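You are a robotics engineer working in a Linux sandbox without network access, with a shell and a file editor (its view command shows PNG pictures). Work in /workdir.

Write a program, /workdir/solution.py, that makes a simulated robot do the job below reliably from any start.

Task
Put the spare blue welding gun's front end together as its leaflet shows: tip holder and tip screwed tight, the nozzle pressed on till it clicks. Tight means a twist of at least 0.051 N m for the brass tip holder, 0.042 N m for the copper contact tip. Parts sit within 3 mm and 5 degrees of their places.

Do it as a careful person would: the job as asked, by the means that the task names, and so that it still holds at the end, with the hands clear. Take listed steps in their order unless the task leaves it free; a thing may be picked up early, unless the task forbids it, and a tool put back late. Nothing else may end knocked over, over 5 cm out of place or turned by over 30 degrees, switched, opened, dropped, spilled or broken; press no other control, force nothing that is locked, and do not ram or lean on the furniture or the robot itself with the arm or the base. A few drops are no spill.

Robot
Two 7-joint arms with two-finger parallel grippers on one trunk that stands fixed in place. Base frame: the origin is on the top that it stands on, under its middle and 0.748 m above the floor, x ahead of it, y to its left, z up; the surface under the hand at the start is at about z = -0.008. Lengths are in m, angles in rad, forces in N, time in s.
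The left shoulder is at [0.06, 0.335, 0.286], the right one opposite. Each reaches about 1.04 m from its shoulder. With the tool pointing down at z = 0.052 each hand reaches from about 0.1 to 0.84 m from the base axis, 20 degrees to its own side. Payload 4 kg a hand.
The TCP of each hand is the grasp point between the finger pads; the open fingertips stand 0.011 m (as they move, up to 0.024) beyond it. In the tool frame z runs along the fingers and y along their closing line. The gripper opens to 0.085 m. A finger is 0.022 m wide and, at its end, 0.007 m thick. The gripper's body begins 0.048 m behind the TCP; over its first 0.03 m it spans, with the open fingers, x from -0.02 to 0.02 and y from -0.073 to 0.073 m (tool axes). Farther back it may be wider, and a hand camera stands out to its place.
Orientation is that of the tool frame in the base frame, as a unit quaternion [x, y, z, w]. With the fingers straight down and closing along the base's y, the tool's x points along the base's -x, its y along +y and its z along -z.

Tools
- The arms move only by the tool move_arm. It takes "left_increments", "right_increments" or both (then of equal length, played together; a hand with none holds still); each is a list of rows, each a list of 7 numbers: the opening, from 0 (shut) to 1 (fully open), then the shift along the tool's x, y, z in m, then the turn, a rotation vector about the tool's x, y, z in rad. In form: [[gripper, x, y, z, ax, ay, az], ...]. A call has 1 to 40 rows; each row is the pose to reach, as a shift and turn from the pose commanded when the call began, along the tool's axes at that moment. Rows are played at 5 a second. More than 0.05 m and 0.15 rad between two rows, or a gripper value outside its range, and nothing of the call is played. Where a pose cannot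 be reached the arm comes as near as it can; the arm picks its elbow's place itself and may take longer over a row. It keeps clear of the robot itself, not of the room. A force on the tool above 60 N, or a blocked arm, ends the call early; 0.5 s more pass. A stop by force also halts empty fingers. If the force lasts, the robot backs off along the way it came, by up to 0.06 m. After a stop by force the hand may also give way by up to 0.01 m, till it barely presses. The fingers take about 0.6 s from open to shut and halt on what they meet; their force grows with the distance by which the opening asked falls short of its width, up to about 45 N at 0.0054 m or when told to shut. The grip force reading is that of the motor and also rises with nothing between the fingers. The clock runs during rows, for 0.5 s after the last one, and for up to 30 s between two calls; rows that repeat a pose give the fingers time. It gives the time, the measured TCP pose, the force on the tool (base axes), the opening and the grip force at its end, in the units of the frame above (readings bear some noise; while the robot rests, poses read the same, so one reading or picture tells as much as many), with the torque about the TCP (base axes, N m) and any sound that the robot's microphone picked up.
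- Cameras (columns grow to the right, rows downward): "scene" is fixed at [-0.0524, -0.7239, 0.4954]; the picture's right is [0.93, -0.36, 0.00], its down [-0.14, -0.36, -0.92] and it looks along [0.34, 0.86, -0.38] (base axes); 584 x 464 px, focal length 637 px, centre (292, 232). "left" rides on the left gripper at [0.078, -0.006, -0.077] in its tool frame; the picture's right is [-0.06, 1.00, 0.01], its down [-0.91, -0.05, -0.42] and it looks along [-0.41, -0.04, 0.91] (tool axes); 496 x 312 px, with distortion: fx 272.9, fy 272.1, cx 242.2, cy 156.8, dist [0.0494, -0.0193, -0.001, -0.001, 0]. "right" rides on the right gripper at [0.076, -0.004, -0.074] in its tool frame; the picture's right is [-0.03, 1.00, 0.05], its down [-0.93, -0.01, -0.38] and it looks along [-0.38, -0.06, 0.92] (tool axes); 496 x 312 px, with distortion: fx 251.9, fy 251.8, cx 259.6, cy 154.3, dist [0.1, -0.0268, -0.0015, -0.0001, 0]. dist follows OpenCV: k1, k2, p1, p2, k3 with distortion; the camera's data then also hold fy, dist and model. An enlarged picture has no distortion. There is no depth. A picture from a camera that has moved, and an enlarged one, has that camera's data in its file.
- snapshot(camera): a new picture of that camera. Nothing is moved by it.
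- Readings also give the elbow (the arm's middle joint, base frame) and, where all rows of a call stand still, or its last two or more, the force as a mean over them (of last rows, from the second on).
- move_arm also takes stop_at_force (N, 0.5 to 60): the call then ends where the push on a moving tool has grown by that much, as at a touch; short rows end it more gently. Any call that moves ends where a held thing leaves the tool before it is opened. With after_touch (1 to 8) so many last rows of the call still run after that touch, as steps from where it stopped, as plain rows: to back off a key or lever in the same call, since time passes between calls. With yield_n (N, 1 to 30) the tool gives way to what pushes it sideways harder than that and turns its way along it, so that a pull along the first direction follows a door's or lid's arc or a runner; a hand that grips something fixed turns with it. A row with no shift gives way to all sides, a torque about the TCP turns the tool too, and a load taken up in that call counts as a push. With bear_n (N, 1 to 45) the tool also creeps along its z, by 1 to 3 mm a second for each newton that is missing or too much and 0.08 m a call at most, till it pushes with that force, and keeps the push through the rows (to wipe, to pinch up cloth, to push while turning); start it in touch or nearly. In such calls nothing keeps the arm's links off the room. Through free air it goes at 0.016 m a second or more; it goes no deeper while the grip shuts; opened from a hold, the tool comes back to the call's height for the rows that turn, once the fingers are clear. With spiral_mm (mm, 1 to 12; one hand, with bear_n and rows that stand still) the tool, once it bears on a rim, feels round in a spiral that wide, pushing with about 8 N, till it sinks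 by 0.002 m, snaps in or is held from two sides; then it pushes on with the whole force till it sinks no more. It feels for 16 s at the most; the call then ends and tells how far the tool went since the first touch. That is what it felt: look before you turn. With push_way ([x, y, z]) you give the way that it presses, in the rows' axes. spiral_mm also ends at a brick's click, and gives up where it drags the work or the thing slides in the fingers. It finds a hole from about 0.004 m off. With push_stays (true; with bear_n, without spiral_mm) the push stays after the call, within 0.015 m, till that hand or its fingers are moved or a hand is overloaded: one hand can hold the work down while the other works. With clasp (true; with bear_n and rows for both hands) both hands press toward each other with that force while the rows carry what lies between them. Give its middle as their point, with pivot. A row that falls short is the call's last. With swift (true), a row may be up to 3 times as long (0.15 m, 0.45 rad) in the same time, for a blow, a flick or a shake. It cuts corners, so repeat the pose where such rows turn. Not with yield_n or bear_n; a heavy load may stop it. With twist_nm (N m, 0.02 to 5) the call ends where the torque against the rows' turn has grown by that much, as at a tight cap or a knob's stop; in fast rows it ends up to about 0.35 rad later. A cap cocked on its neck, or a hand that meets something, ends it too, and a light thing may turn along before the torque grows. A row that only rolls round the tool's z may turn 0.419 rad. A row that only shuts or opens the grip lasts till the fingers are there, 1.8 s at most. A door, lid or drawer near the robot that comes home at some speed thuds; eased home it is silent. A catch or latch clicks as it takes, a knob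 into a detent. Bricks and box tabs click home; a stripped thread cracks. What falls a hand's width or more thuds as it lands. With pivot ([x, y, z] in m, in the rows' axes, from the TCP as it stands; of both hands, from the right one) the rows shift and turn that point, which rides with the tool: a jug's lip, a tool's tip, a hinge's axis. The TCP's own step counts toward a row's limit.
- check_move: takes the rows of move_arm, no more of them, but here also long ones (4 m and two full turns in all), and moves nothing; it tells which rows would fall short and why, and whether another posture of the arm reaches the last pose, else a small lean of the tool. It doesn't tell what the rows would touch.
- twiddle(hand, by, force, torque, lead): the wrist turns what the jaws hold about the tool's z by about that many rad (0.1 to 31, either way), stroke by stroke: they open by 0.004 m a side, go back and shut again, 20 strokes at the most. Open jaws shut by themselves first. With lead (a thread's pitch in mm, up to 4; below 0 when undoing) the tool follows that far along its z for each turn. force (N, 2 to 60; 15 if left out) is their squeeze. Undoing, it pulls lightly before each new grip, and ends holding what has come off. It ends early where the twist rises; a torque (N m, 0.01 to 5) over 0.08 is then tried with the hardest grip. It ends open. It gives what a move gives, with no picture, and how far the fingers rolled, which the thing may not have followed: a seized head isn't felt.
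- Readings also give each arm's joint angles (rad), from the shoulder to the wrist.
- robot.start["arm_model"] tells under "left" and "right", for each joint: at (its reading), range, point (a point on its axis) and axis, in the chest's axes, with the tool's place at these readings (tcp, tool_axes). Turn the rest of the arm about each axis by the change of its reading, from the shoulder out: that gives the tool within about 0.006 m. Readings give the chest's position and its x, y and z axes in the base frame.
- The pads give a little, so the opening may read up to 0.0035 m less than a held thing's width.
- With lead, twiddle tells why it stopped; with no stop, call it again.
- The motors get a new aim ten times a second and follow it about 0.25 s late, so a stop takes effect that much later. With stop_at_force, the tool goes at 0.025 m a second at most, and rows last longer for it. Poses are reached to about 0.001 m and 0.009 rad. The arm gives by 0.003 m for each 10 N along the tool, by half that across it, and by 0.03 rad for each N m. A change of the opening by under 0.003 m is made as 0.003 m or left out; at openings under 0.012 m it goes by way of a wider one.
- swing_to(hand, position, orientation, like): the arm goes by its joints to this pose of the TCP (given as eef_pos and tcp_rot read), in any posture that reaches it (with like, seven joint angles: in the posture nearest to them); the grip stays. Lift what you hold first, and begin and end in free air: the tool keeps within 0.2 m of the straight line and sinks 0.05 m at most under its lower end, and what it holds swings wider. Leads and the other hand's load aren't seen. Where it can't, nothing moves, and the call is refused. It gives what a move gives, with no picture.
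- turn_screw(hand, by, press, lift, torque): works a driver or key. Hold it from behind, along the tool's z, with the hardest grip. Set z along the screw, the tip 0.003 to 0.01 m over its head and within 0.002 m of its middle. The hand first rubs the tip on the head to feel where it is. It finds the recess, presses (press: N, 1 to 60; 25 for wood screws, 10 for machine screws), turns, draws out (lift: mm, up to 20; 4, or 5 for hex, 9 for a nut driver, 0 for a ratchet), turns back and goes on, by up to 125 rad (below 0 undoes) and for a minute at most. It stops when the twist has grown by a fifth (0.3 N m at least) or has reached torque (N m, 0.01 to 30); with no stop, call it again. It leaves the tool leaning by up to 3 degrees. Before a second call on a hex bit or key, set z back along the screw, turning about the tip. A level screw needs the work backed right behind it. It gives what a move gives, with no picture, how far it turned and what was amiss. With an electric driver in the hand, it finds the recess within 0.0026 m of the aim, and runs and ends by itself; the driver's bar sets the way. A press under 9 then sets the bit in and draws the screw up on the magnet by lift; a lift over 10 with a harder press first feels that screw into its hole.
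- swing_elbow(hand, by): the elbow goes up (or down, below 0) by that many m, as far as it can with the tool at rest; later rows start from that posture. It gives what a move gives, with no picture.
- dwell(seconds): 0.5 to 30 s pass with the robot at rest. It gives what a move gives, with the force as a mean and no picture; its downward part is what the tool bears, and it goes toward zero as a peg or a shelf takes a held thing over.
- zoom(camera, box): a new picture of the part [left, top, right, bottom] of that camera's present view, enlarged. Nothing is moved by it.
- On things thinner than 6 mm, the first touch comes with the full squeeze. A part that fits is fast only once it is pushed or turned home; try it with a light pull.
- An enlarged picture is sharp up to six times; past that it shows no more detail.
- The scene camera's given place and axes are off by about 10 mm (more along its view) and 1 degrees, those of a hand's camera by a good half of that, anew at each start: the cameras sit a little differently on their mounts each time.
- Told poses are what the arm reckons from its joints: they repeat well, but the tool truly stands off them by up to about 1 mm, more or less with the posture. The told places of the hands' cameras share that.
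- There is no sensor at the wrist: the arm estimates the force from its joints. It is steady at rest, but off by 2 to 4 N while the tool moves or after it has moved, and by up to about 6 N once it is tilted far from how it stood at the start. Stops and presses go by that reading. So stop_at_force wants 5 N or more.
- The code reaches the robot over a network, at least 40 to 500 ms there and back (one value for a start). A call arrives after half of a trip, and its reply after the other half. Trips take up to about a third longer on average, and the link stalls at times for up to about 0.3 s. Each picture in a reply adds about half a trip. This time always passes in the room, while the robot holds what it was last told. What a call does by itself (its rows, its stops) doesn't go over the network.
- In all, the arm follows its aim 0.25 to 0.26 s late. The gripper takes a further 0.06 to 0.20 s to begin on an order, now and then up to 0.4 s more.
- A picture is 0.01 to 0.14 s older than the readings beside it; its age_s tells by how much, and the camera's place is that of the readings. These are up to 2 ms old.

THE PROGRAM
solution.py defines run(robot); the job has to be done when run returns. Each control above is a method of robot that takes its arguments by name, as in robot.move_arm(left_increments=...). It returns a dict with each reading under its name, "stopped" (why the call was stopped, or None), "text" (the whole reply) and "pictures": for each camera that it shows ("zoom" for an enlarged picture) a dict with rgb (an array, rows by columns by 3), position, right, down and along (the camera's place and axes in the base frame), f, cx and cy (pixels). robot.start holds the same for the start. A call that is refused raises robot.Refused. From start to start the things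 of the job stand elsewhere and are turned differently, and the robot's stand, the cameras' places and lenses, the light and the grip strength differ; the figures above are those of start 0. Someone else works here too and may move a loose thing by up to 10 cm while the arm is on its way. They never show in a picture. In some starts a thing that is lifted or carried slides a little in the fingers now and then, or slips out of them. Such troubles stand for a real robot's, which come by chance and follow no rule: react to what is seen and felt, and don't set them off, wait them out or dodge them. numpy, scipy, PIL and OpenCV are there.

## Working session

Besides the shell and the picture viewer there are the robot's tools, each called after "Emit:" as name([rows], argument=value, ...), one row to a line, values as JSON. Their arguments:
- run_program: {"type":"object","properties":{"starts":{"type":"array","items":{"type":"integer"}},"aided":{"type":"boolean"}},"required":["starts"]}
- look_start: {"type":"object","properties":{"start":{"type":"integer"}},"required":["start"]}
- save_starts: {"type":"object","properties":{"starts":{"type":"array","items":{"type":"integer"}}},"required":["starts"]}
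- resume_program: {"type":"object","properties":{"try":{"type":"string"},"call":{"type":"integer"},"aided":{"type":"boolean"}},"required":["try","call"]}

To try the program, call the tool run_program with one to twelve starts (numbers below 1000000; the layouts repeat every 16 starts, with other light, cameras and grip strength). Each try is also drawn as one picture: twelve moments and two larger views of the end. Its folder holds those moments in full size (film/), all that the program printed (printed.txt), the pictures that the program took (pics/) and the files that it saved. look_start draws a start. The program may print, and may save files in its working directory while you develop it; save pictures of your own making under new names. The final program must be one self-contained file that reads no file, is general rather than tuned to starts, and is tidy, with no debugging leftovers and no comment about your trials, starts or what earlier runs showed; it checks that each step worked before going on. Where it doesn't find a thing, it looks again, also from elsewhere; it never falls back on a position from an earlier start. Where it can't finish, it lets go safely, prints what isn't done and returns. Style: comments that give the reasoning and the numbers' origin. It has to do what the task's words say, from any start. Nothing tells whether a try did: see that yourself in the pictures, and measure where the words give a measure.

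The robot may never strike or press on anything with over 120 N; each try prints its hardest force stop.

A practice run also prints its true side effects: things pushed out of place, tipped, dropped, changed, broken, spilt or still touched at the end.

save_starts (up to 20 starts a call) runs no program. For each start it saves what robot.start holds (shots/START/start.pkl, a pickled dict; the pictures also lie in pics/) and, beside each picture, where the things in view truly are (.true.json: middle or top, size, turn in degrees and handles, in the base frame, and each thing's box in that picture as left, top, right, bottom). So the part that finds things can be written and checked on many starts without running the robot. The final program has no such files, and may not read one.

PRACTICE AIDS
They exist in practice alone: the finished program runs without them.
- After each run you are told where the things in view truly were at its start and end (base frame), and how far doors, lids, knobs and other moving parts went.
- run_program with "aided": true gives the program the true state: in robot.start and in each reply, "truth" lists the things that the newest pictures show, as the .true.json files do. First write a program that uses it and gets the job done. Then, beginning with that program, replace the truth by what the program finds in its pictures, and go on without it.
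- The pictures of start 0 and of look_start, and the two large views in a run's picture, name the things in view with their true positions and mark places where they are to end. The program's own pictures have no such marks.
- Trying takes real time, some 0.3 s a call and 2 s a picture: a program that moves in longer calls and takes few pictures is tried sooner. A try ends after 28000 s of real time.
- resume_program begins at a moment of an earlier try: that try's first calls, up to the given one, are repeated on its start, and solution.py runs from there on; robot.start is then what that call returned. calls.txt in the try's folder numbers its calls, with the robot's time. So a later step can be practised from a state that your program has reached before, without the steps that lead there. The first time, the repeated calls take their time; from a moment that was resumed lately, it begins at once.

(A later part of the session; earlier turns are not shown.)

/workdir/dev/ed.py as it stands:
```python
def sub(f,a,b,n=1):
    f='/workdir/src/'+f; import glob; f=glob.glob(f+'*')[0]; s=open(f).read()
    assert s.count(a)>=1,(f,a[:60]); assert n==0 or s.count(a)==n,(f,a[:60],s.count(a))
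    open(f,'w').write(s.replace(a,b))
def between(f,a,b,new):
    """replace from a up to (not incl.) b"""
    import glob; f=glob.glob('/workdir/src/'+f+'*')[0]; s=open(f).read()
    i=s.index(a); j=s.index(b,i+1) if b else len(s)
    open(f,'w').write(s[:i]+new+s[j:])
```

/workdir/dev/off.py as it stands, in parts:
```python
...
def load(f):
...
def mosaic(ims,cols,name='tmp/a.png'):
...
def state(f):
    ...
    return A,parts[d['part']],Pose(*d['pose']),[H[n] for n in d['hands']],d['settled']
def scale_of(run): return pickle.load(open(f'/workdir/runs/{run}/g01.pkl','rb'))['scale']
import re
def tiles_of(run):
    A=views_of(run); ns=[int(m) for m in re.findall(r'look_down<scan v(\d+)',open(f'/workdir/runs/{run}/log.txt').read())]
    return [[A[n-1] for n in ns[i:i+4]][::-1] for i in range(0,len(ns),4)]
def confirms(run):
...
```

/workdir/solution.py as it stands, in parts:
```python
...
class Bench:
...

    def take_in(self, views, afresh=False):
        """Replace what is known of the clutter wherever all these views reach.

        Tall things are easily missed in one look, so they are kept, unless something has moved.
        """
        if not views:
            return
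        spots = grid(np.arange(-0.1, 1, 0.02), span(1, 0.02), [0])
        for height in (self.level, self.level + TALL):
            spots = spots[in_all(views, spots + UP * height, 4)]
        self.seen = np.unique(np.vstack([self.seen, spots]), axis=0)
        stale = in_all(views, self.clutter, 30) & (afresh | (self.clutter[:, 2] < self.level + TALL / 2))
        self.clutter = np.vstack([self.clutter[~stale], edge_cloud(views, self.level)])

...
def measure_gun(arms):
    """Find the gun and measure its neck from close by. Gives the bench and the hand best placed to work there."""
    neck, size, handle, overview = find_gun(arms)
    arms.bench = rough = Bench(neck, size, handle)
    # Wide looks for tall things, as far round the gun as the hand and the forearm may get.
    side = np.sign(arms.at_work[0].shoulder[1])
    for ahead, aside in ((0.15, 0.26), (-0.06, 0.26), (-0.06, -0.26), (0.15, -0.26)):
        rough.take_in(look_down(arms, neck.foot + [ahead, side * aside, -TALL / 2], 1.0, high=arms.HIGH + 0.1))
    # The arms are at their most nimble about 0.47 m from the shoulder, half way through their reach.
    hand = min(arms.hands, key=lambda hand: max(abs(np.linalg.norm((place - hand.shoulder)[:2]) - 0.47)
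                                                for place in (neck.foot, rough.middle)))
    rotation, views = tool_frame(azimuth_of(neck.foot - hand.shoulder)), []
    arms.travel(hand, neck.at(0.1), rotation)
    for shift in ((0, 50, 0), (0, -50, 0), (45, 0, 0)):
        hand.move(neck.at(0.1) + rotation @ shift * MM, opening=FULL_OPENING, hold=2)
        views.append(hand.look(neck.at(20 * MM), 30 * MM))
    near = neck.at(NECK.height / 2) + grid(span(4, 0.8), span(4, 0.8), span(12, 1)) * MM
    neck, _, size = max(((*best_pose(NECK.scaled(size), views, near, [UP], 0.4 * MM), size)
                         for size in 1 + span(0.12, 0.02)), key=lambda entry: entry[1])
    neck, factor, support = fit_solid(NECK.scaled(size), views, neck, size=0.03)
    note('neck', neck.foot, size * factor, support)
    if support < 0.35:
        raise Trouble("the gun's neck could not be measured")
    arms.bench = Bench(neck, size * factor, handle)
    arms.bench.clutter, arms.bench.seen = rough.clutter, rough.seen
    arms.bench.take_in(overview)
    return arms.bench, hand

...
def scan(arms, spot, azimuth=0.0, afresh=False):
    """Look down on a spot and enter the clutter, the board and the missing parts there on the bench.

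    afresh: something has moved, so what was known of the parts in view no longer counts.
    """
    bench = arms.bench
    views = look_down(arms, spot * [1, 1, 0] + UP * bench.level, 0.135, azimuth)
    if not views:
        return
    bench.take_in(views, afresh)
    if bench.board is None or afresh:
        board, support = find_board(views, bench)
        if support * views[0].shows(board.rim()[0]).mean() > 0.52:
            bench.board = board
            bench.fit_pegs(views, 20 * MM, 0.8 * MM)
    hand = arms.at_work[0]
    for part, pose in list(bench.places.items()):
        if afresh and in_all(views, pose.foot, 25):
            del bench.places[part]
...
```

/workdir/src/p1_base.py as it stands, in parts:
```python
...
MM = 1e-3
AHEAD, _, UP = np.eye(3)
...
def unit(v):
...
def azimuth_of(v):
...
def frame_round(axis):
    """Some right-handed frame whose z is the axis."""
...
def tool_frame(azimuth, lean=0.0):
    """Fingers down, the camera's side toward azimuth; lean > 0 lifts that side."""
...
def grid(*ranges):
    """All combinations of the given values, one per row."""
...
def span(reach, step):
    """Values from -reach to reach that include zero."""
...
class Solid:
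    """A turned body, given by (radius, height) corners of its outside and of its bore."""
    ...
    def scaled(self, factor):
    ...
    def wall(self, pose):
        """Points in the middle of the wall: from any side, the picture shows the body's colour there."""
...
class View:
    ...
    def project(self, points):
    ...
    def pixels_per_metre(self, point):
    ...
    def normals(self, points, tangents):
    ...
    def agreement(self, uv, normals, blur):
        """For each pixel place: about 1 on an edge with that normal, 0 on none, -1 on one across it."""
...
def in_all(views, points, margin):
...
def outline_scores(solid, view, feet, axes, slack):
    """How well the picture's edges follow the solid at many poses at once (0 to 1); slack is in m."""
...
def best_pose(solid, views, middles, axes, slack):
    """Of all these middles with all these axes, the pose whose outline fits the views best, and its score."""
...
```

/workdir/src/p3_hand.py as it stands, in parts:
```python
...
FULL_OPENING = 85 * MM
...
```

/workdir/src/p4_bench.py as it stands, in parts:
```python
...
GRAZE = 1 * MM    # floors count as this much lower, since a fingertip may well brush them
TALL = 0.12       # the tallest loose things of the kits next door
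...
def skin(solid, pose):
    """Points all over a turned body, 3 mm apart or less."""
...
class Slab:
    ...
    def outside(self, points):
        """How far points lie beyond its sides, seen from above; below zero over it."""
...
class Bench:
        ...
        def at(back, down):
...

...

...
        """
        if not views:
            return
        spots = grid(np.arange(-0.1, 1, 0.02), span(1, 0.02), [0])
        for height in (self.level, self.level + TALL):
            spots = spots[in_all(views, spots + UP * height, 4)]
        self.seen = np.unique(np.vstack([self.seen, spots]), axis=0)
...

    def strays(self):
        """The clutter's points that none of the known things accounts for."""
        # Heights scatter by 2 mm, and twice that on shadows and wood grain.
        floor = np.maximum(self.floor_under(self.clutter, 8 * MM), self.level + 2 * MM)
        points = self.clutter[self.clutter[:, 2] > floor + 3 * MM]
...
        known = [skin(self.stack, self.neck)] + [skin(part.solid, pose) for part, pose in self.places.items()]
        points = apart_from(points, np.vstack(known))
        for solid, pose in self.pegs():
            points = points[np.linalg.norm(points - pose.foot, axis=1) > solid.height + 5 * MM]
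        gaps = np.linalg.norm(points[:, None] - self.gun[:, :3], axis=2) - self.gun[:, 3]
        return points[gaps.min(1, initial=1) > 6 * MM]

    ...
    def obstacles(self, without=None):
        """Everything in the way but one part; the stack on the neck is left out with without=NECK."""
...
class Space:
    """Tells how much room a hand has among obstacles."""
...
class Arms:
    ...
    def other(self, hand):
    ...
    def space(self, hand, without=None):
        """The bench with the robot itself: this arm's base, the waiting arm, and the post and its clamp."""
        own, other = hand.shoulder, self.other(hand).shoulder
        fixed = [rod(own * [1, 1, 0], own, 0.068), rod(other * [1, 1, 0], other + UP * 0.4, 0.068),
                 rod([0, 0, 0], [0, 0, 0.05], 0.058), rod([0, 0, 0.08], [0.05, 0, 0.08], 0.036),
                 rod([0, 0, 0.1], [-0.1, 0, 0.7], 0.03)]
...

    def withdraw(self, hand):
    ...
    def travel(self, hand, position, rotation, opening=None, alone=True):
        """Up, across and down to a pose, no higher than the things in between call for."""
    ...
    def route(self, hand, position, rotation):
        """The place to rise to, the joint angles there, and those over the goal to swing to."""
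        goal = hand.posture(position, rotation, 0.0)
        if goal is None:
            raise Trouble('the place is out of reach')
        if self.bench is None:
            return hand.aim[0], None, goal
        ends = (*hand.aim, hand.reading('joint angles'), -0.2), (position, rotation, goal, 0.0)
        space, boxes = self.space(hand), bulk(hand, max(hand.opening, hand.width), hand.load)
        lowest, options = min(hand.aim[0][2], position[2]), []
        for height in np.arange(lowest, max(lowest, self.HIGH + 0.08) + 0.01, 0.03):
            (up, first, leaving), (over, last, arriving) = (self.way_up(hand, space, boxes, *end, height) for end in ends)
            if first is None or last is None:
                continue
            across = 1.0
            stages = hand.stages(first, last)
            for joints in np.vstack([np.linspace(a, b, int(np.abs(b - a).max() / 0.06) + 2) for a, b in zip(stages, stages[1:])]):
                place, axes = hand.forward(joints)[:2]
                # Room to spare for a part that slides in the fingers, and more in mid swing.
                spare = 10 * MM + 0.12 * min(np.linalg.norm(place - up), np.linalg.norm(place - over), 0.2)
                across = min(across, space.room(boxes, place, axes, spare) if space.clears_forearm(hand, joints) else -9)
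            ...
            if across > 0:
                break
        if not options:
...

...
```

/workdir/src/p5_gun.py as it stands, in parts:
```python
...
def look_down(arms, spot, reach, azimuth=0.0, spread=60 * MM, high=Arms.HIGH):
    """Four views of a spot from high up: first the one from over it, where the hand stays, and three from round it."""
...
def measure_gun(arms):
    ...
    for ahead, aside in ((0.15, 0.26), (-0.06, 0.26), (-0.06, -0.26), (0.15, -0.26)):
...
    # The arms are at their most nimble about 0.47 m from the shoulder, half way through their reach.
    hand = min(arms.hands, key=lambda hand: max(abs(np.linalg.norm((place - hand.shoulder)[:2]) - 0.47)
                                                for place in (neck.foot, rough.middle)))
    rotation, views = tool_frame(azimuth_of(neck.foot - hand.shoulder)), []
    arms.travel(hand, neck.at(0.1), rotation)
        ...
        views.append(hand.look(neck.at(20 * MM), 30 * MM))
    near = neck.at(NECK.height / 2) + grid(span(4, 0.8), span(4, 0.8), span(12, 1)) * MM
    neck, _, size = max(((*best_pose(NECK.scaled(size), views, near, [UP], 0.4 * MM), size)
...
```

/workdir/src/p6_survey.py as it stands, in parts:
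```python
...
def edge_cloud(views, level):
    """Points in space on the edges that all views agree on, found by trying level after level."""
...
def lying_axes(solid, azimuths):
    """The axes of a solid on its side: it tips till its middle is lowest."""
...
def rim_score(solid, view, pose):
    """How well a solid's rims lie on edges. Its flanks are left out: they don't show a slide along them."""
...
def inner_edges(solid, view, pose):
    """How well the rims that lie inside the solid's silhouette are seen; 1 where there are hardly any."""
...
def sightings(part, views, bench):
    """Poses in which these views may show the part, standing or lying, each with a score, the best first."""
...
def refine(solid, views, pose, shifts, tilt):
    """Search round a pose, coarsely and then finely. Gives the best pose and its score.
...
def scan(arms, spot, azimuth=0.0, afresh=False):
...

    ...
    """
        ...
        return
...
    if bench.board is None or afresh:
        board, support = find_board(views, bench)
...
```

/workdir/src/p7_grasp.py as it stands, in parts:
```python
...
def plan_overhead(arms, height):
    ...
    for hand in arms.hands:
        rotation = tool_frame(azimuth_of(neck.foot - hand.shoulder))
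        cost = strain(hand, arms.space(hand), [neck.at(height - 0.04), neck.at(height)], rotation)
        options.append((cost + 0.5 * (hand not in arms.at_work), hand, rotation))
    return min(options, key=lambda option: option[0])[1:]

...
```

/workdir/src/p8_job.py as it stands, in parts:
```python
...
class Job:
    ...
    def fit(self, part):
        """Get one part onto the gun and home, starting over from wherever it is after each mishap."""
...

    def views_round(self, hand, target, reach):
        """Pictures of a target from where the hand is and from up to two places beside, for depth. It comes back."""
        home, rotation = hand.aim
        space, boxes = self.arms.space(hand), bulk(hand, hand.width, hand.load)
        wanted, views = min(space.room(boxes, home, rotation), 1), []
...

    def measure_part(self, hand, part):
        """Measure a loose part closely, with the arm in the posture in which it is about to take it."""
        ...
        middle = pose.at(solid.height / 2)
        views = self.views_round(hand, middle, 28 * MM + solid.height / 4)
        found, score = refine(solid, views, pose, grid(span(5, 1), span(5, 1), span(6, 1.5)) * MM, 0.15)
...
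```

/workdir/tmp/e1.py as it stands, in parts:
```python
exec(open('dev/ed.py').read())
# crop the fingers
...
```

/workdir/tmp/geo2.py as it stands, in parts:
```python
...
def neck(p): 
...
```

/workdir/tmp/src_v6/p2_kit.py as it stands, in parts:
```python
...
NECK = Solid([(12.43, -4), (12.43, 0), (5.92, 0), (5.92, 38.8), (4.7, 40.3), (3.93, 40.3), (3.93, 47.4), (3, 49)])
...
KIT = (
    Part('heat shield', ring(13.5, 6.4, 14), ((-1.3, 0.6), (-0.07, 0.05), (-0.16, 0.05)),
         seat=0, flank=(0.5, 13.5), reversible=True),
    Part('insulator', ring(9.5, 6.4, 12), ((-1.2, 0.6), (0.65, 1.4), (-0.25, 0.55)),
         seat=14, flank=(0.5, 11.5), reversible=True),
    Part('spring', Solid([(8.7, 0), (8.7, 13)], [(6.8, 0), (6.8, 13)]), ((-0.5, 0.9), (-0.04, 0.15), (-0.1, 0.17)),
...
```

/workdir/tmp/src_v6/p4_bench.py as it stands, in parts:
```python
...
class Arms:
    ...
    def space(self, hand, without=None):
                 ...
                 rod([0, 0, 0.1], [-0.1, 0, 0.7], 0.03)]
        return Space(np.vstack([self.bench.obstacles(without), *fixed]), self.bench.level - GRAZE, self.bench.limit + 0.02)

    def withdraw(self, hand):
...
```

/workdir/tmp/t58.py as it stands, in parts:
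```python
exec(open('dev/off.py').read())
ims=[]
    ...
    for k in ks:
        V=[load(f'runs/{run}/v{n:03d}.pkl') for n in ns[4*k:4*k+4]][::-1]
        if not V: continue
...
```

View /workdir/tmp/a.png

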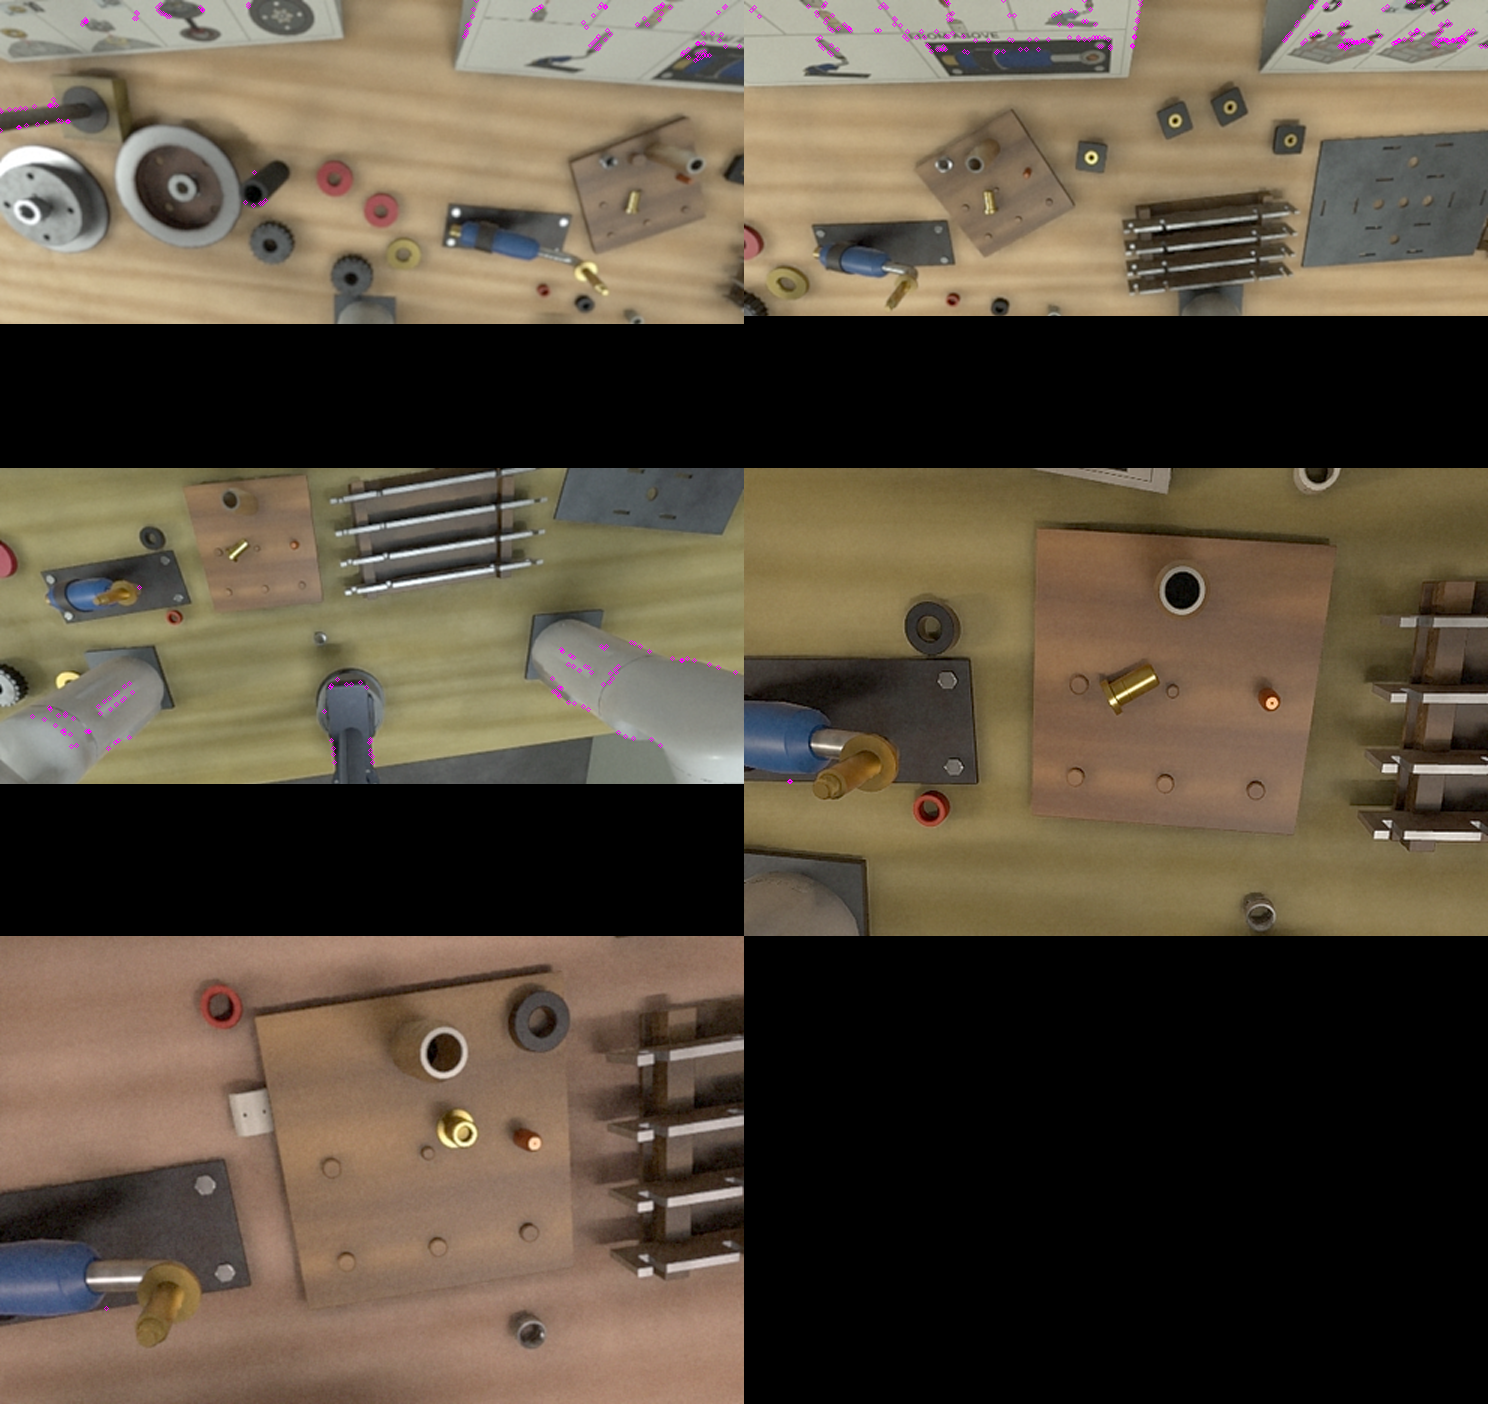

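```bash
cd /workdir && cat > tmp/e2.py <<'EOF'
exec(open('dev/ed.py').read())
between('p4','''    def take_in(self, views, afresh=False):''','''        if not views:''','''    def take_in(self, views, replaced=TALL / 2, entered=TALL):
        """Forget the old clutter up to one height wherever all these views reach, and enter theirs up to another.

        Tall things are easily missed in one look, so as a rule they are kept.
        """
''')
between('p4','''        stale = in_all''','''    def strays''','''        stale = in_all(views, self.clutter, 30) & (self.clutter[:, 2] < self.level + replaced)
        fresh = edge_cloud(views, self.level)
        self.clutter = np.vstack([self.clutter[~stale], fresh[fresh[:, 2] < self.level + entered]])

''')
sub('p4','''        known = [skin(self.stack, self.neck)] + [''','''        # Edges that the gun hides in some of the views come out high over its plate.
        points = points[(self.plate.outside(points) > 15 * MM) | (points[:, 2] < self.level + TALL / 2)]
        known = [skin(self.stack, self.neck)] + [''')
sub('p6','''    bench.take_in(views, afresh)
''','''    bench.take_in(views, replaced=TALL if afresh else TALL / 2)
''')
sub('p5','''        rough.take_in(look_down(arms, neck.foot + [ahead, side * aside, -TALL / 2], 1.0, high=arms.HIGH + 0.1))
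''','''        spot = neck.foot + [ahead, side * aside, -TALL / 2]
        rough.take_in(look_down(arms, spot, 1.0, high=arms.HIGH + 0.1), entered=arms.HIGH)
''')
sub('p4','''        return Space(np.vstack([self.bench.obstacles(without), *fixed]), self.bench.level - GRAZE, self.bench.limit + 0.02)
''','''        things = self.bench.obstacles(without)
        things = things[np.linalg.norm(things[:, None, :2] - [own[:2], other[:2]], axis=2).min(1) > 0.06]
        return Space(np.vstack([things, *fixed]), self.bench.level - GRAZE, self.bench.limit + 0.02)
''')
# close neck views: step to where the arm is free
EOF
python3 tmp/e2.py; grep -n "measure_gun\|TIGHT" runs/034_start101/log.txt | cut -c1-420 | tail -12
```

```text
71:70 99.6 swing r travel<measure_gun  [416.1, -519.7, 420.3] F [0.6, -0.2, 1.4] w 85.2  
72:71 101.8 swing r travel<measure_gun  [449.7, -281.4, 420.3] F [0.5, 0.1, 0.6] w 85.2  
73:72 104.0 swing r travel<measure_gun  [390.5, -42.0, 420.4] F [0.3, 0.1, 0.4] w 85.2  
74:73 106.3 swing r travel<measure_gun  [173.9, 111.8, 419.1] F [0.9, -0.2, 1.2] w 85.2  
75:74 109.1 move_ r travel<measure_gun  [204.2, 233.9, 208.5] F [1.5, -0.8, 1.1] w 85.2  
76:75 110.7 move_ r measure_gun<__init__  [252.8, 221.9, 209.0] F [-0.1, -0.5, 0.8] w 85.2  
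77:76 zoom r measure_gun<__init__ v25
78:77 112.8 move_ r measure_gun<__init__  [155.6, 245.9, 208.5] F [0.6, 1.0, 1.2] w 85.2  
79:78 zoom r measure_gun<__init__ v26
80:79 113.7 move_ r measure_gun<__init__  [155.7, 245.9, 208.7] F [0.7, 0.9, 1.1] w 85.2  {'right hand out of reach, approached as far as the arm can': 'row 1 (row 1: the arm would meet the other arm; short by 0.023 m and 0.0 rad)'}
81:80 zoom r measure_gun<__init__ v27
83:  # TIGHT ROUTE -1.2729 0.4487 1.0 -1.2729 1
```

```bash
cd /workdir && cat > tmp/e2.py <<'EOF'
exec(open('dev/ed.py').read())
s=open('src/p8_job.py').read(); i=s.index('    def views_round'); j=s.index('    def measure_part'); body=s[i:j]
open('src/p8_job.py','w').write((s[:i]+s[j:]).replace('self.views_round','self.arms.views_round'))
open('src/p4_bench.py','a').write('\n'+body.replace('self.arms.space','self.space').rstrip()+'\n')
between('p5','''    rotation, views = tool_frame(azimuth_of(neck.foot''','''    near = neck.at(NECK.height / 2) + grid(span(4, 0.8)''','''    rotation = tool_frame(azimuth_of(neck.foot - hand.shoulder))
    arms.travel(hand, neck.at(0.1) + 15 * MM * rotation[:, 0], rotation, opening=FULL_OPENING)
    views = arms.views_round(hand, neck.at(20 * MM), 30 * MM)
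''')
EOF
python3 tmp/e2.py; dev/mk.sh; for r in 107 99; do echo $r; grep -n "confirm spring\|TROUBLE\|measure spring" -B1 runs/032_start$r/log.txt | grep -v "^--" | sed 's/zoom . confirm<scan//' | paste - - | cut -c1-220 | grep -v "gap \[[ -]*[0-9]\{2,\}\|gap \[[^]]* -\?[0-9]\{2,\}" ; done
```

```text
107
93-83  v34	94:  # confirm spring 0 0.5713 0.9944 0.4277 [ 0.3791 -0.187  -0.0012] [0. 0. 1.] gap [2.1 2.  0.8] tilt 0
232-195 zoom l views_round<measure_part v67	233:  # measure spring 0.4731 [-2.  -2.4 -1.5] [0. 0. 1.] gap [ 0.1 -0.4 -0.7] tilt 0
247-205 zoom l views_round<measure_part v70	248:  # measure spring 0.4366 [ 0.6  1.  -1.5] [0. 0. 1.] gap [ 0.5  0.4 -1. ] tilt 0
405-325  v126	406:  # confirm spring 0 0.1765 0.9821 -0.1794 [0.4814 0.0587 0.0031] [ 0.5855  0.7572 -0.2896] gap [ 1.4 -1.3  4.1] tilt 90
442-354  v142	443:  # confirm spring 0 0.285 0.9886 1.0 [0.4818 0.0619 0.0045] [ 0.8339 -0.5172  0.1929] gap [1.8 1.9 5.5] tilt 90
510:  # TROUBLE spring it is nowhere to be seen	529-419  v178
620:  # confirm spring 0 0.2342 0.9168 0.1393 [ 0.4816  0.0584 -0.0012] [ 0.3906 -0.1302  0.9113] gap [ 1.6 -1.6 -0.2] tilt 90	621-487  v217
667:  # confirm spring 0 0.3446 0.992 0.0634 [0.4803 0.0599 0.0011] [-0.7229  0.6909  0.    ] gap [ 0.3 -0.1  2.1] tilt 90	668-527  v232
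834-654  v301	835:  # confirm spring 0 0.174 0.9177 -0.1568 [0.4809 0.059  0.0018] [ 0.5344  0.8221 -0.1962] gap [ 0.9 -1.   2.8] tilt 90
871-683  v317	872:  # confirm spring 0 0.268 0.9841 0.0646 [0.4798 0.0609 0.0021] [0.1583 0.475  0.8657] gap [-0.2  0.9  3.1] tilt 90
941:  # TROUBLE spring it is nowhere to be seen	954-746  v351
1051:  # confirm spring 0 0.2989 0.8884 0.1911 [0.483  0.0597 0.0036] [ 0.4391 -0.5096  0.7399] gap [ 3.  -0.3  4.6] tilt 90	1052-819  v390
1092:  # confirm spring 0 0.377 0.9945 1.0 [0.4809 0.0608 0.0022] [-0.7362  0.6767  0.    ] gap [0.9 0.8 3.2] tilt 90	1105-862 zoom l views_round<measure_part v408
1106:  # measure spring 0.2912 [-1.  -1.4 -2.7] [-0.6834  0.73    0.    ] gap [-0.1 -0.6  0.5] tilt 90	
99
100-89  v34	101:  # confirm spring 0 0.5204 0.9983 0.4502 [ 0.1913 -0.358   0.0005] [0. 0. 1.] gap [0.3 1.  0.5] tilt 0
236-198 zoom l views_round<measure_part v67	237:  # measure spring 0.427 [ 1.2 -1.4  1.2] [0. 0. 1.] gap [ 1.5 -0.4  1.7] tilt 0
331-269  v97	332:  # confirm spring 0 0.1213 0.9285 0.1656 [ 0.2818 -0.2021  0.0039] [ 0.294  -0.0998  0.9506] gap [-1.2 -0.1  1.9] tilt 90
486:  # TROUBLE spring it is nowhere to be seen	501-401  v169
504:  # confirm spring 0 0.3546 0.9378 1.0 [ 0.2824 -0.2013 -0.0004] [-0.8123  0.5833  0.    ] gap [-0.6  0.7 -2.4] tilt 90	519-414 zoom l views_round<measure_part v171
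520:  # measure spring 0.3137 [ 0.  -0.6  3. ] [-0.8787  0.4775  0.    ] gap [-0.6  0.1  0.6] tilt 90	549-434 zoom l views_round<measure_part v174
550:  # measure spring 0.3324 [0.  3.  0.6] [-0.993  -0.1183  0.    ] gap [0.  0.  0.9] tilt 90	684-539 1132.2 move_ r pick_up<fit  [336.9, -217.5, 75.2] F [-0.8, 1.7, -0.8] w 33.9  
685:  # TROUBLE diffuser the fingers did not close on it	831-645 1391.2 move_ l put_on_neck<fit  [288.0, -159.6, 214.9] F [0.1, -0.7, -1.5] w 21.1  
832:  # TROUBLE diffuser it does not go onto the neck	
```

```bash
cd /workdir && cat > tmp/t59.py <<'EOF'
exec(open('dev/off.py').read())
ims=[]
for run,ns in (('032_start107',(126,142,216,231,301,317,389,405,406,407,408,34)),('032_start99',(97,169,170,171,172,173,174,34))):
    for n in ns:
        v=load(f'runs/{run}/v{n:03d}.pkl'); c=np.array(v.d['target']); u=v.project(c); s=v.pixels_per_metre(c)*.016
        M=np.float32([[130/s,0,130-u[0]*130/s],[0,130/s,130-u[1]*130/s]])
        im=cv2.warpAffine((255*(v.rgb/255.)**.7).astype('u1'),M,(260,260),flags=cv2.INTER_CUBIC); cv2.putText(im,f"{n} {v.d['who']} {s/16:.1f}px/mm",(2,12),0,.45,(255,255,0)); ims.append(im)
mosaic(ims,5)
EOF
python3 tmp/t59.py
```

```text
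(no output)
```

View /workdir/tmp/a.png

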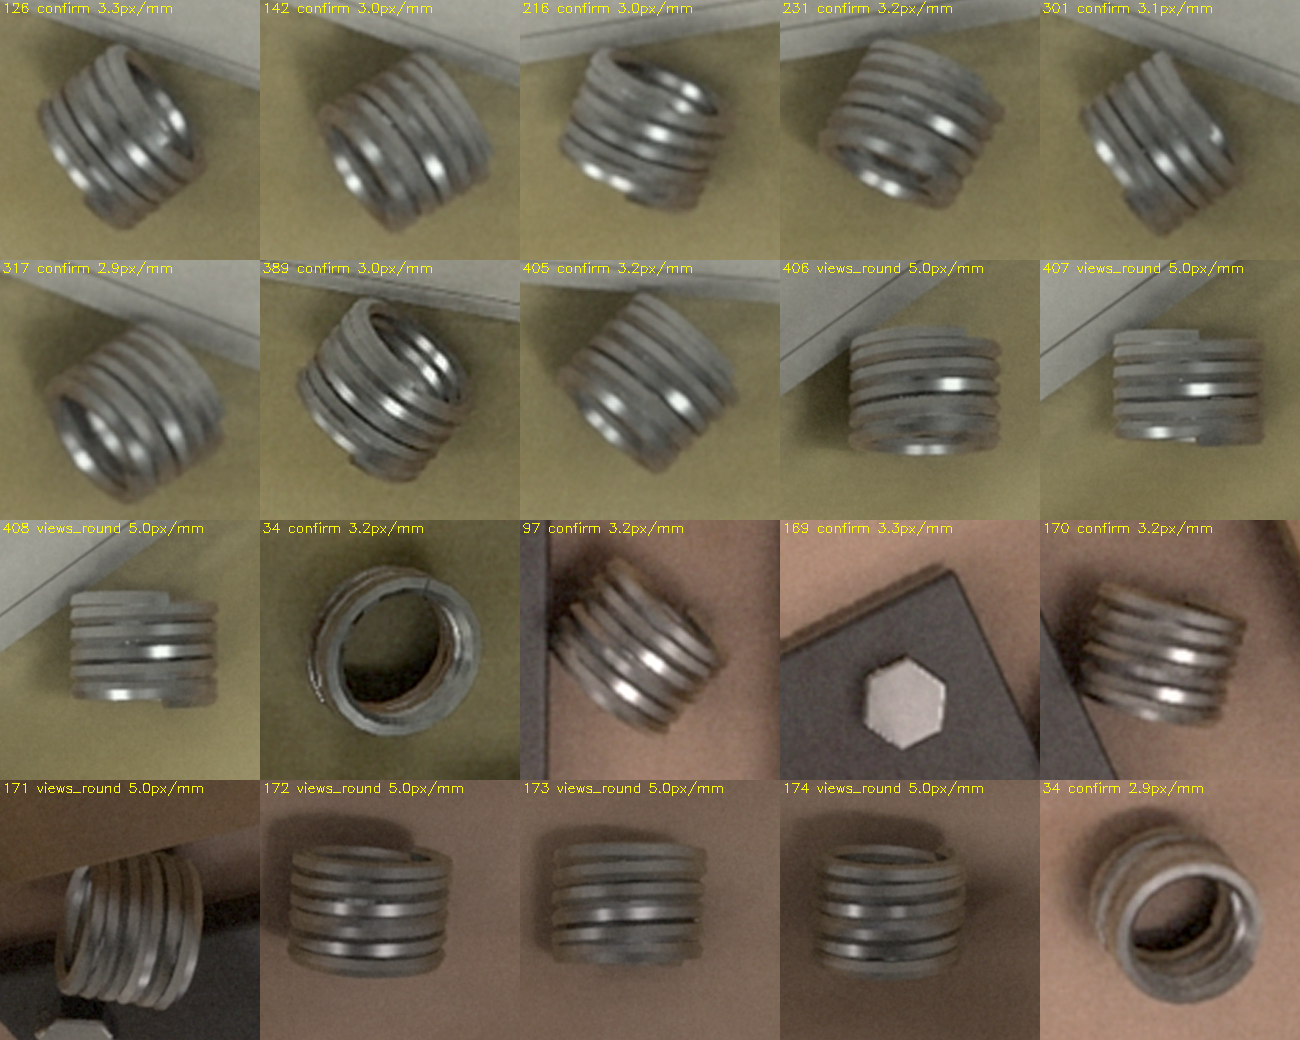

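```bash
cd /workdir; cat > tmp/t60.py <<'EOF'
exec(open('dev/off.py').read())
from multiprocessing import Pool
def variants(k):
    p=KIT[2]
    yield p.scaled(k)
    for n in (4,6):
        yield replace(p,solid=Solid([(8.7,z) for z in np.linspace(0,13,n)],[(6.8,0),(6.8,13)])).scaled(k)
def one(a):
    run,i,true,ax=a
    ns=[int(m) for m in re.findall(r'look_down<scan v(\d+)',open(f'runs/{run}/log.txt').read())][4*i:4*i+5]
    V=[load(f'runs/{run}/v{n:03d}.pkl') for n in ns[:4]][::-1]
    if len(V)<4 or not in_all(V,true,15): return ''
    B=state(f'runs/{run}/g01.pkl')[0].bench; out=f'{run} v{ns[3]}'
    close=[c[1] for c in confirms(run) if ns[3]<c[1]<(ns[4] if len(ns)>4 else 9999) and np.linalg.norm(c[3]-true)<.02]
    for p in variants(B.scale):
        S=sightings(p,V,B); hit=[(r,s,q) for r,(s,q) in enumerate(S) if np.linalg.norm(q.at(p.solid.height/2)-true)<.008]
        other=max([s for s,q in S if np.linalg.norm(q.at(p.solid.height/2)-true)>.012],default=0)
        if not hit: out+=' | none'; continue
        r,s,q=hit[0]; out+=f' | r{r} {s:.2f}/{other:.2f} ax{np.degrees(np.arccos(min(abs(q.axis@ax),1))):3.0f}'
        if close:
            c=load(f'runs/{run}/v{close[0]:03d}.pkl'); solid=p.solid; middle=q.at(solid.height/2)
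            shifts = grid(span(2, 1), span(2, 1), span(6, 2)) * MM @ frame_round(unit(middle - c.position)).T
            pose, sc = max((refine(solid, [c, c, *V[1:]], h[2], shifts, 0.45) for h in hit[:3]), key=lambda fit: fit[1])
            pts=solid.wall(pose); uv=c.project(pts)
            coils=c.agreement(uv, c.normals(pts, unit(np.cross(pose.axis, pts - pose.foot))), 0.6 * MM * c.pixels_per_metre(pose.foot)).mean()
            out+=f' -> ax{np.degrees(np.arccos(min(abs(pose.axis@ax),1))):3.0f} o{outline_scores(solid,c,pose.foot[None],pose.axis,.3*MM)[0]:.2f} i{inner_edges(solid,c,pose):.2f} r{rim_score(solid,c,pose):.2f} c{coils:.2f}'
    return out
J=[('032_start107',i,np.array([.480,.060,-.001]),unit(np.array([-.68,.73,0]))) for i in range(3,45)]+[('032_start99',i,np.array([.283,-.202,.002]),unit(np.array([-.87,.48,0]))) for i in range(3,14)]
J+=[('032_start107',i,np.array([.377,-.189,-.002]),UP) for i in range(3)]+[('032_start99',i,np.array([.191,-.359,0]),UP) for i in range(3)]
print('\n'.join(x for x in Pool(2).map(one,J) if x))
EOF
time python3 tmp/t60.py
```

```text
032_start107 v124 | r0 0.33/0.28 ax 90 -> ax 81 o0.17 i-0.18 r0.07 c-0.19 | r0 0.34/0.24 ax 90 -> ax 90 o0.21 i0.10 r0.20 c0.27 | r0 0.35/0.25 ax 90 -> ax 90 o0.24 i0.12 r0.22 c0.24
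032_start107 v140 | r1 0.26/0.28 ax 90 -> ax 19 o0.29 i1.00 r0.28 c0.35 | r1 0.26/0.27 ax 90 -> ax 81 o0.19 i0.04 r0.19 c0.29 | r0 0.27/0.24 ax 90 -> ax 81 o0.20 i0.04 r0.20 c0.29
032_start107 v214 | r1 0.36/0.37 ax 77 -> ax 69 o0.24 i0.14 r0.21 c0.26 | r0 0.31/0.25 ax 90 -> ax 54 o0.26 i0.14 r0.21 c0.21 | r0 0.31/0.26 ax 90 -> ax 66 o0.24 i0.12 r0.22 c0.14
032_start107 v230 | r0 0.32/0.17 ax  1 -> ax  3 o0.35 i0.07 r0.27 c0.29 | r0 0.30/0.22 ax 90 -> ax 26 o0.35 i0.44 r0.32 c0.30 | r0 0.30/0.24 ax 90 -> ax 80 o0.20 i-0.04 r0.16 c0.19
032_start107 v300 | r0 0.34/0.32 ax 90 -> ax 76 o0.17 i-0.17 r0.12 c-0.20 | r0 0.35/0.23 ax 90 -> ax 90 o0.15 i0.02 r0.19 c0.23 | r0 0.34/0.25 ax 90 -> ax 54 o0.23 i0.16 r0.20 c0.15
032_start107 v316 | r0 0.27/0.21 ax 90 -> ax 76 o0.27 i0.06 r0.24 c0.25 | r0 0.28/0.25 ax 90 -> ax 79 o0.28 i0.23 r0.25 c0.32 | r0 0.27/0.22 ax 90 -> ax 74 o0.27 i0.06 r0.32 c0.24
032_start107 v387 | r0 0.36/0.30 ax 73 -> ax 48 o0.30 i0.19 r0.26 c0.30 | r0 0.29/0.22 ax 90 -> ax 51 o0.28 i0.16 r0.24 c0.28 | r0 0.30/0.25 ax 90 -> ax 51 o0.30 i0.19 r0.25 c0.28
032_start107 v404 | r0 0.32/0.31 ax  3 -> ax  4 o0.37 i1.00 r0.32 c0.34 | r1 0.27/0.31 ax 90 -> ax 81 o0.17 i0.10 r0.16 c0.23 | r2 0.25/0.29 ax 90 -> ax 31 o0.23 i0.26 r0.22 c0.24
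032_start99 v80 | r18 0.09/0.28 ax  3 | r18 0.08/0.21 ax 90 | r18 0.08/0.21 ax 90
032_start99 v91 | r3 0.22/0.27 ax 87 -> ax 72 o0.12 i0.16 r0.14 c0.30 | r0 0.23/0.22 ax 90 -> ax 77 o0.10 i0.15 r0.14 c0.29 | r1 0.22/0.25 ax 90 -> ax 90 o0.09 i0.15 r0.11 c0.27
032_start99 v167 | r2 0.22/0.24 ax  7 -> ax  7 o0.36 i1.00 r0.35 c0.36 | r0 0.21/0.19 ax 90 -> ax 71 o0.11 i0.05 r0.09 c0.19 | r0 0.21/0.21 ax 90 -> ax 90 o0.09 i0.05 r0.13 c0.18
032_start107 v27 | r0 0.57/0.41 ax  0 -> ax  0 o0.57 i0.43 r0.52 c0.67 | r0 0.57/0.37 ax  0 -> ax  0 o0.55 i0.41 r0.46 c0.67 | r0 0.57/0.38 ax  0 -> ax  0 o0.53 i0.41 r0.45 c0.67
032_start107 v42 | r0 0.51/0.29 ax  0 | r0 0.49/0.24 ax  0 | r0 0.49/0.25 ax  0
032_start99 v27 | r0 0.40/0.25 ax  0 -> ax  0 o0.52 i0.45 r0.50 c0.51 | r0 0.34/0.19 ax  0 -> ax  0 o0.51 i0.47 r0.46 c0.51 | r0 0.35/0.24 ax  0 -> ax  0 o0.50 i0.45 r0.43 c0.51
032_start99 v38 | r0 0.38/0.18 ax  0 | r0 0.38/0.16 ax  0 | r0 0.37/0.16 ax  0
real	0m52.103s
user	1m37.286s
sys	0m1.668s
```

```bash
cd /workdir && python3 - <<'EOF'
s=open('tmp/t60.py').read()
s=s.replace("            pose, sc = max((refine(solid, [c, c, *V[1:]], h[2], shifts, 0.45) for h in hit[:3])","""            ly=best_pose(solid,[c],middle+grid(span(3,.75),span(3,.75),[0])*MM@frame_round(unit(middle - c.position)).T,lying_axes(solid,np.arange(48)*np.pi/24),.4*MM)[0]
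            pose, sc = max((refine(solid, [c, c, *V[1:]], h[2], shifts, 0.45) for h in hit[:3]+[(0,0,ly)])""").replace("for n in (4,6)","for n in (5,)")
open('tmp/t60.py','w').write(s)
EOF
time python3 tmp/t60.py
```

```text
032_start107 v124 | r0 0.33/0.28 ax 90 -> ax  2 o0.35 i0.21 r0.23 c0.28 | r0 0.34/0.23 ax 90 -> ax 26 o0.32 i0.28 r0.29 c0.22
032_start107 v140 | r1 0.26/0.28 ax 90 -> ax  2 o0.41 i0.19 r0.29 c0.38 | r0 0.26/0.24 ax 90 -> ax 81 o0.19 i0.04 r0.19 c0.29
032_start107 v214 | r1 0.36/0.37 ax 77 -> ax  3 o0.36 i0.25 r0.27 c0.25 | r0 0.30/0.26 ax 90 -> ax 29 o0.33 i0.29 r0.31 c0.23
032_start107 v230 | r0 0.32/0.17 ax  1 -> ax  2 o0.38 i0.14 r0.26 c0.32 | r0 0.30/0.21 ax 90 -> ax 20 o0.34 i0.40 r0.31 c0.24
032_start107 v300 | r0 0.34/0.32 ax 90 -> ax  2 o0.31 i1.00 r0.26 c0.31 | r0 0.35/0.22 ax 90 -> ax 26 o0.26 i0.25 r0.24 c0.23
032_start107 v316 | r0 0.27/0.21 ax 90 -> ax  2 o0.39 i0.18 r0.31 c0.28 | r0 0.27/0.26 ax 90 -> ax 18 o0.36 i0.37 r0.33 c0.25
032_start107 v387 | r0 0.36/0.30 ax 73 -> ax  1 o0.33 i0.22 r0.29 c0.22 | r0 0.28/0.22 ax 90 -> ax 51 o0.31 i0.17 r0.24 c0.28
032_start107 v404 | r0 0.32/0.31 ax  3 -> ax  2 o0.37 i1.00 r0.30 c0.37 | r2 0.26/0.30 ax 90 -> ax 20 o0.32 i0.37 r0.29 c0.35
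032_start99 v80 | r18 0.09/0.28 ax  3 | r18 0.08/0.21 ax 90
032_start99 v91 | r3 0.22/0.27 ax 87 -> ax  7 o0.36 i1.00 r0.31 c0.31 | r0 0.22/0.20 ax 90 -> ax 72 o0.12 i0.19 r0.13 c0.30
032_start99 v167 | r2 0.22/0.24 ax  7 -> ax  7 o0.36 i1.00 r0.35 c0.36 | r0 0.22/0.18 ax 90 -> ax 10 o0.32 i0.40 r0.25 c0.35
032_start107 v27 | r0 0.57/0.41 ax  0 -> ax  0 o0.57 i0.43 r0.52 c0.67 | r0 0.58/0.37 ax  0 -> ax  0 o0.54 i0.41 r0.46 c0.67
032_start107 v42 | r0 0.51/0.29 ax  0 | r0 0.49/0.22 ax  0
032_start99 v27 | r0 0.40/0.25 ax  0 -> ax  0 o0.52 i0.45 r0.50 c0.51 | r0 0.34/0.21 ax  0 -> ax  0 o0.51 i0.42 r0.45 c0.52
032_start99 v38 | r0 0.38/0.18 ax  0 | r0 0.33/0.14 ax  0
real	0m43.755s
user	1m22.425s
sys	0m1.108s
```

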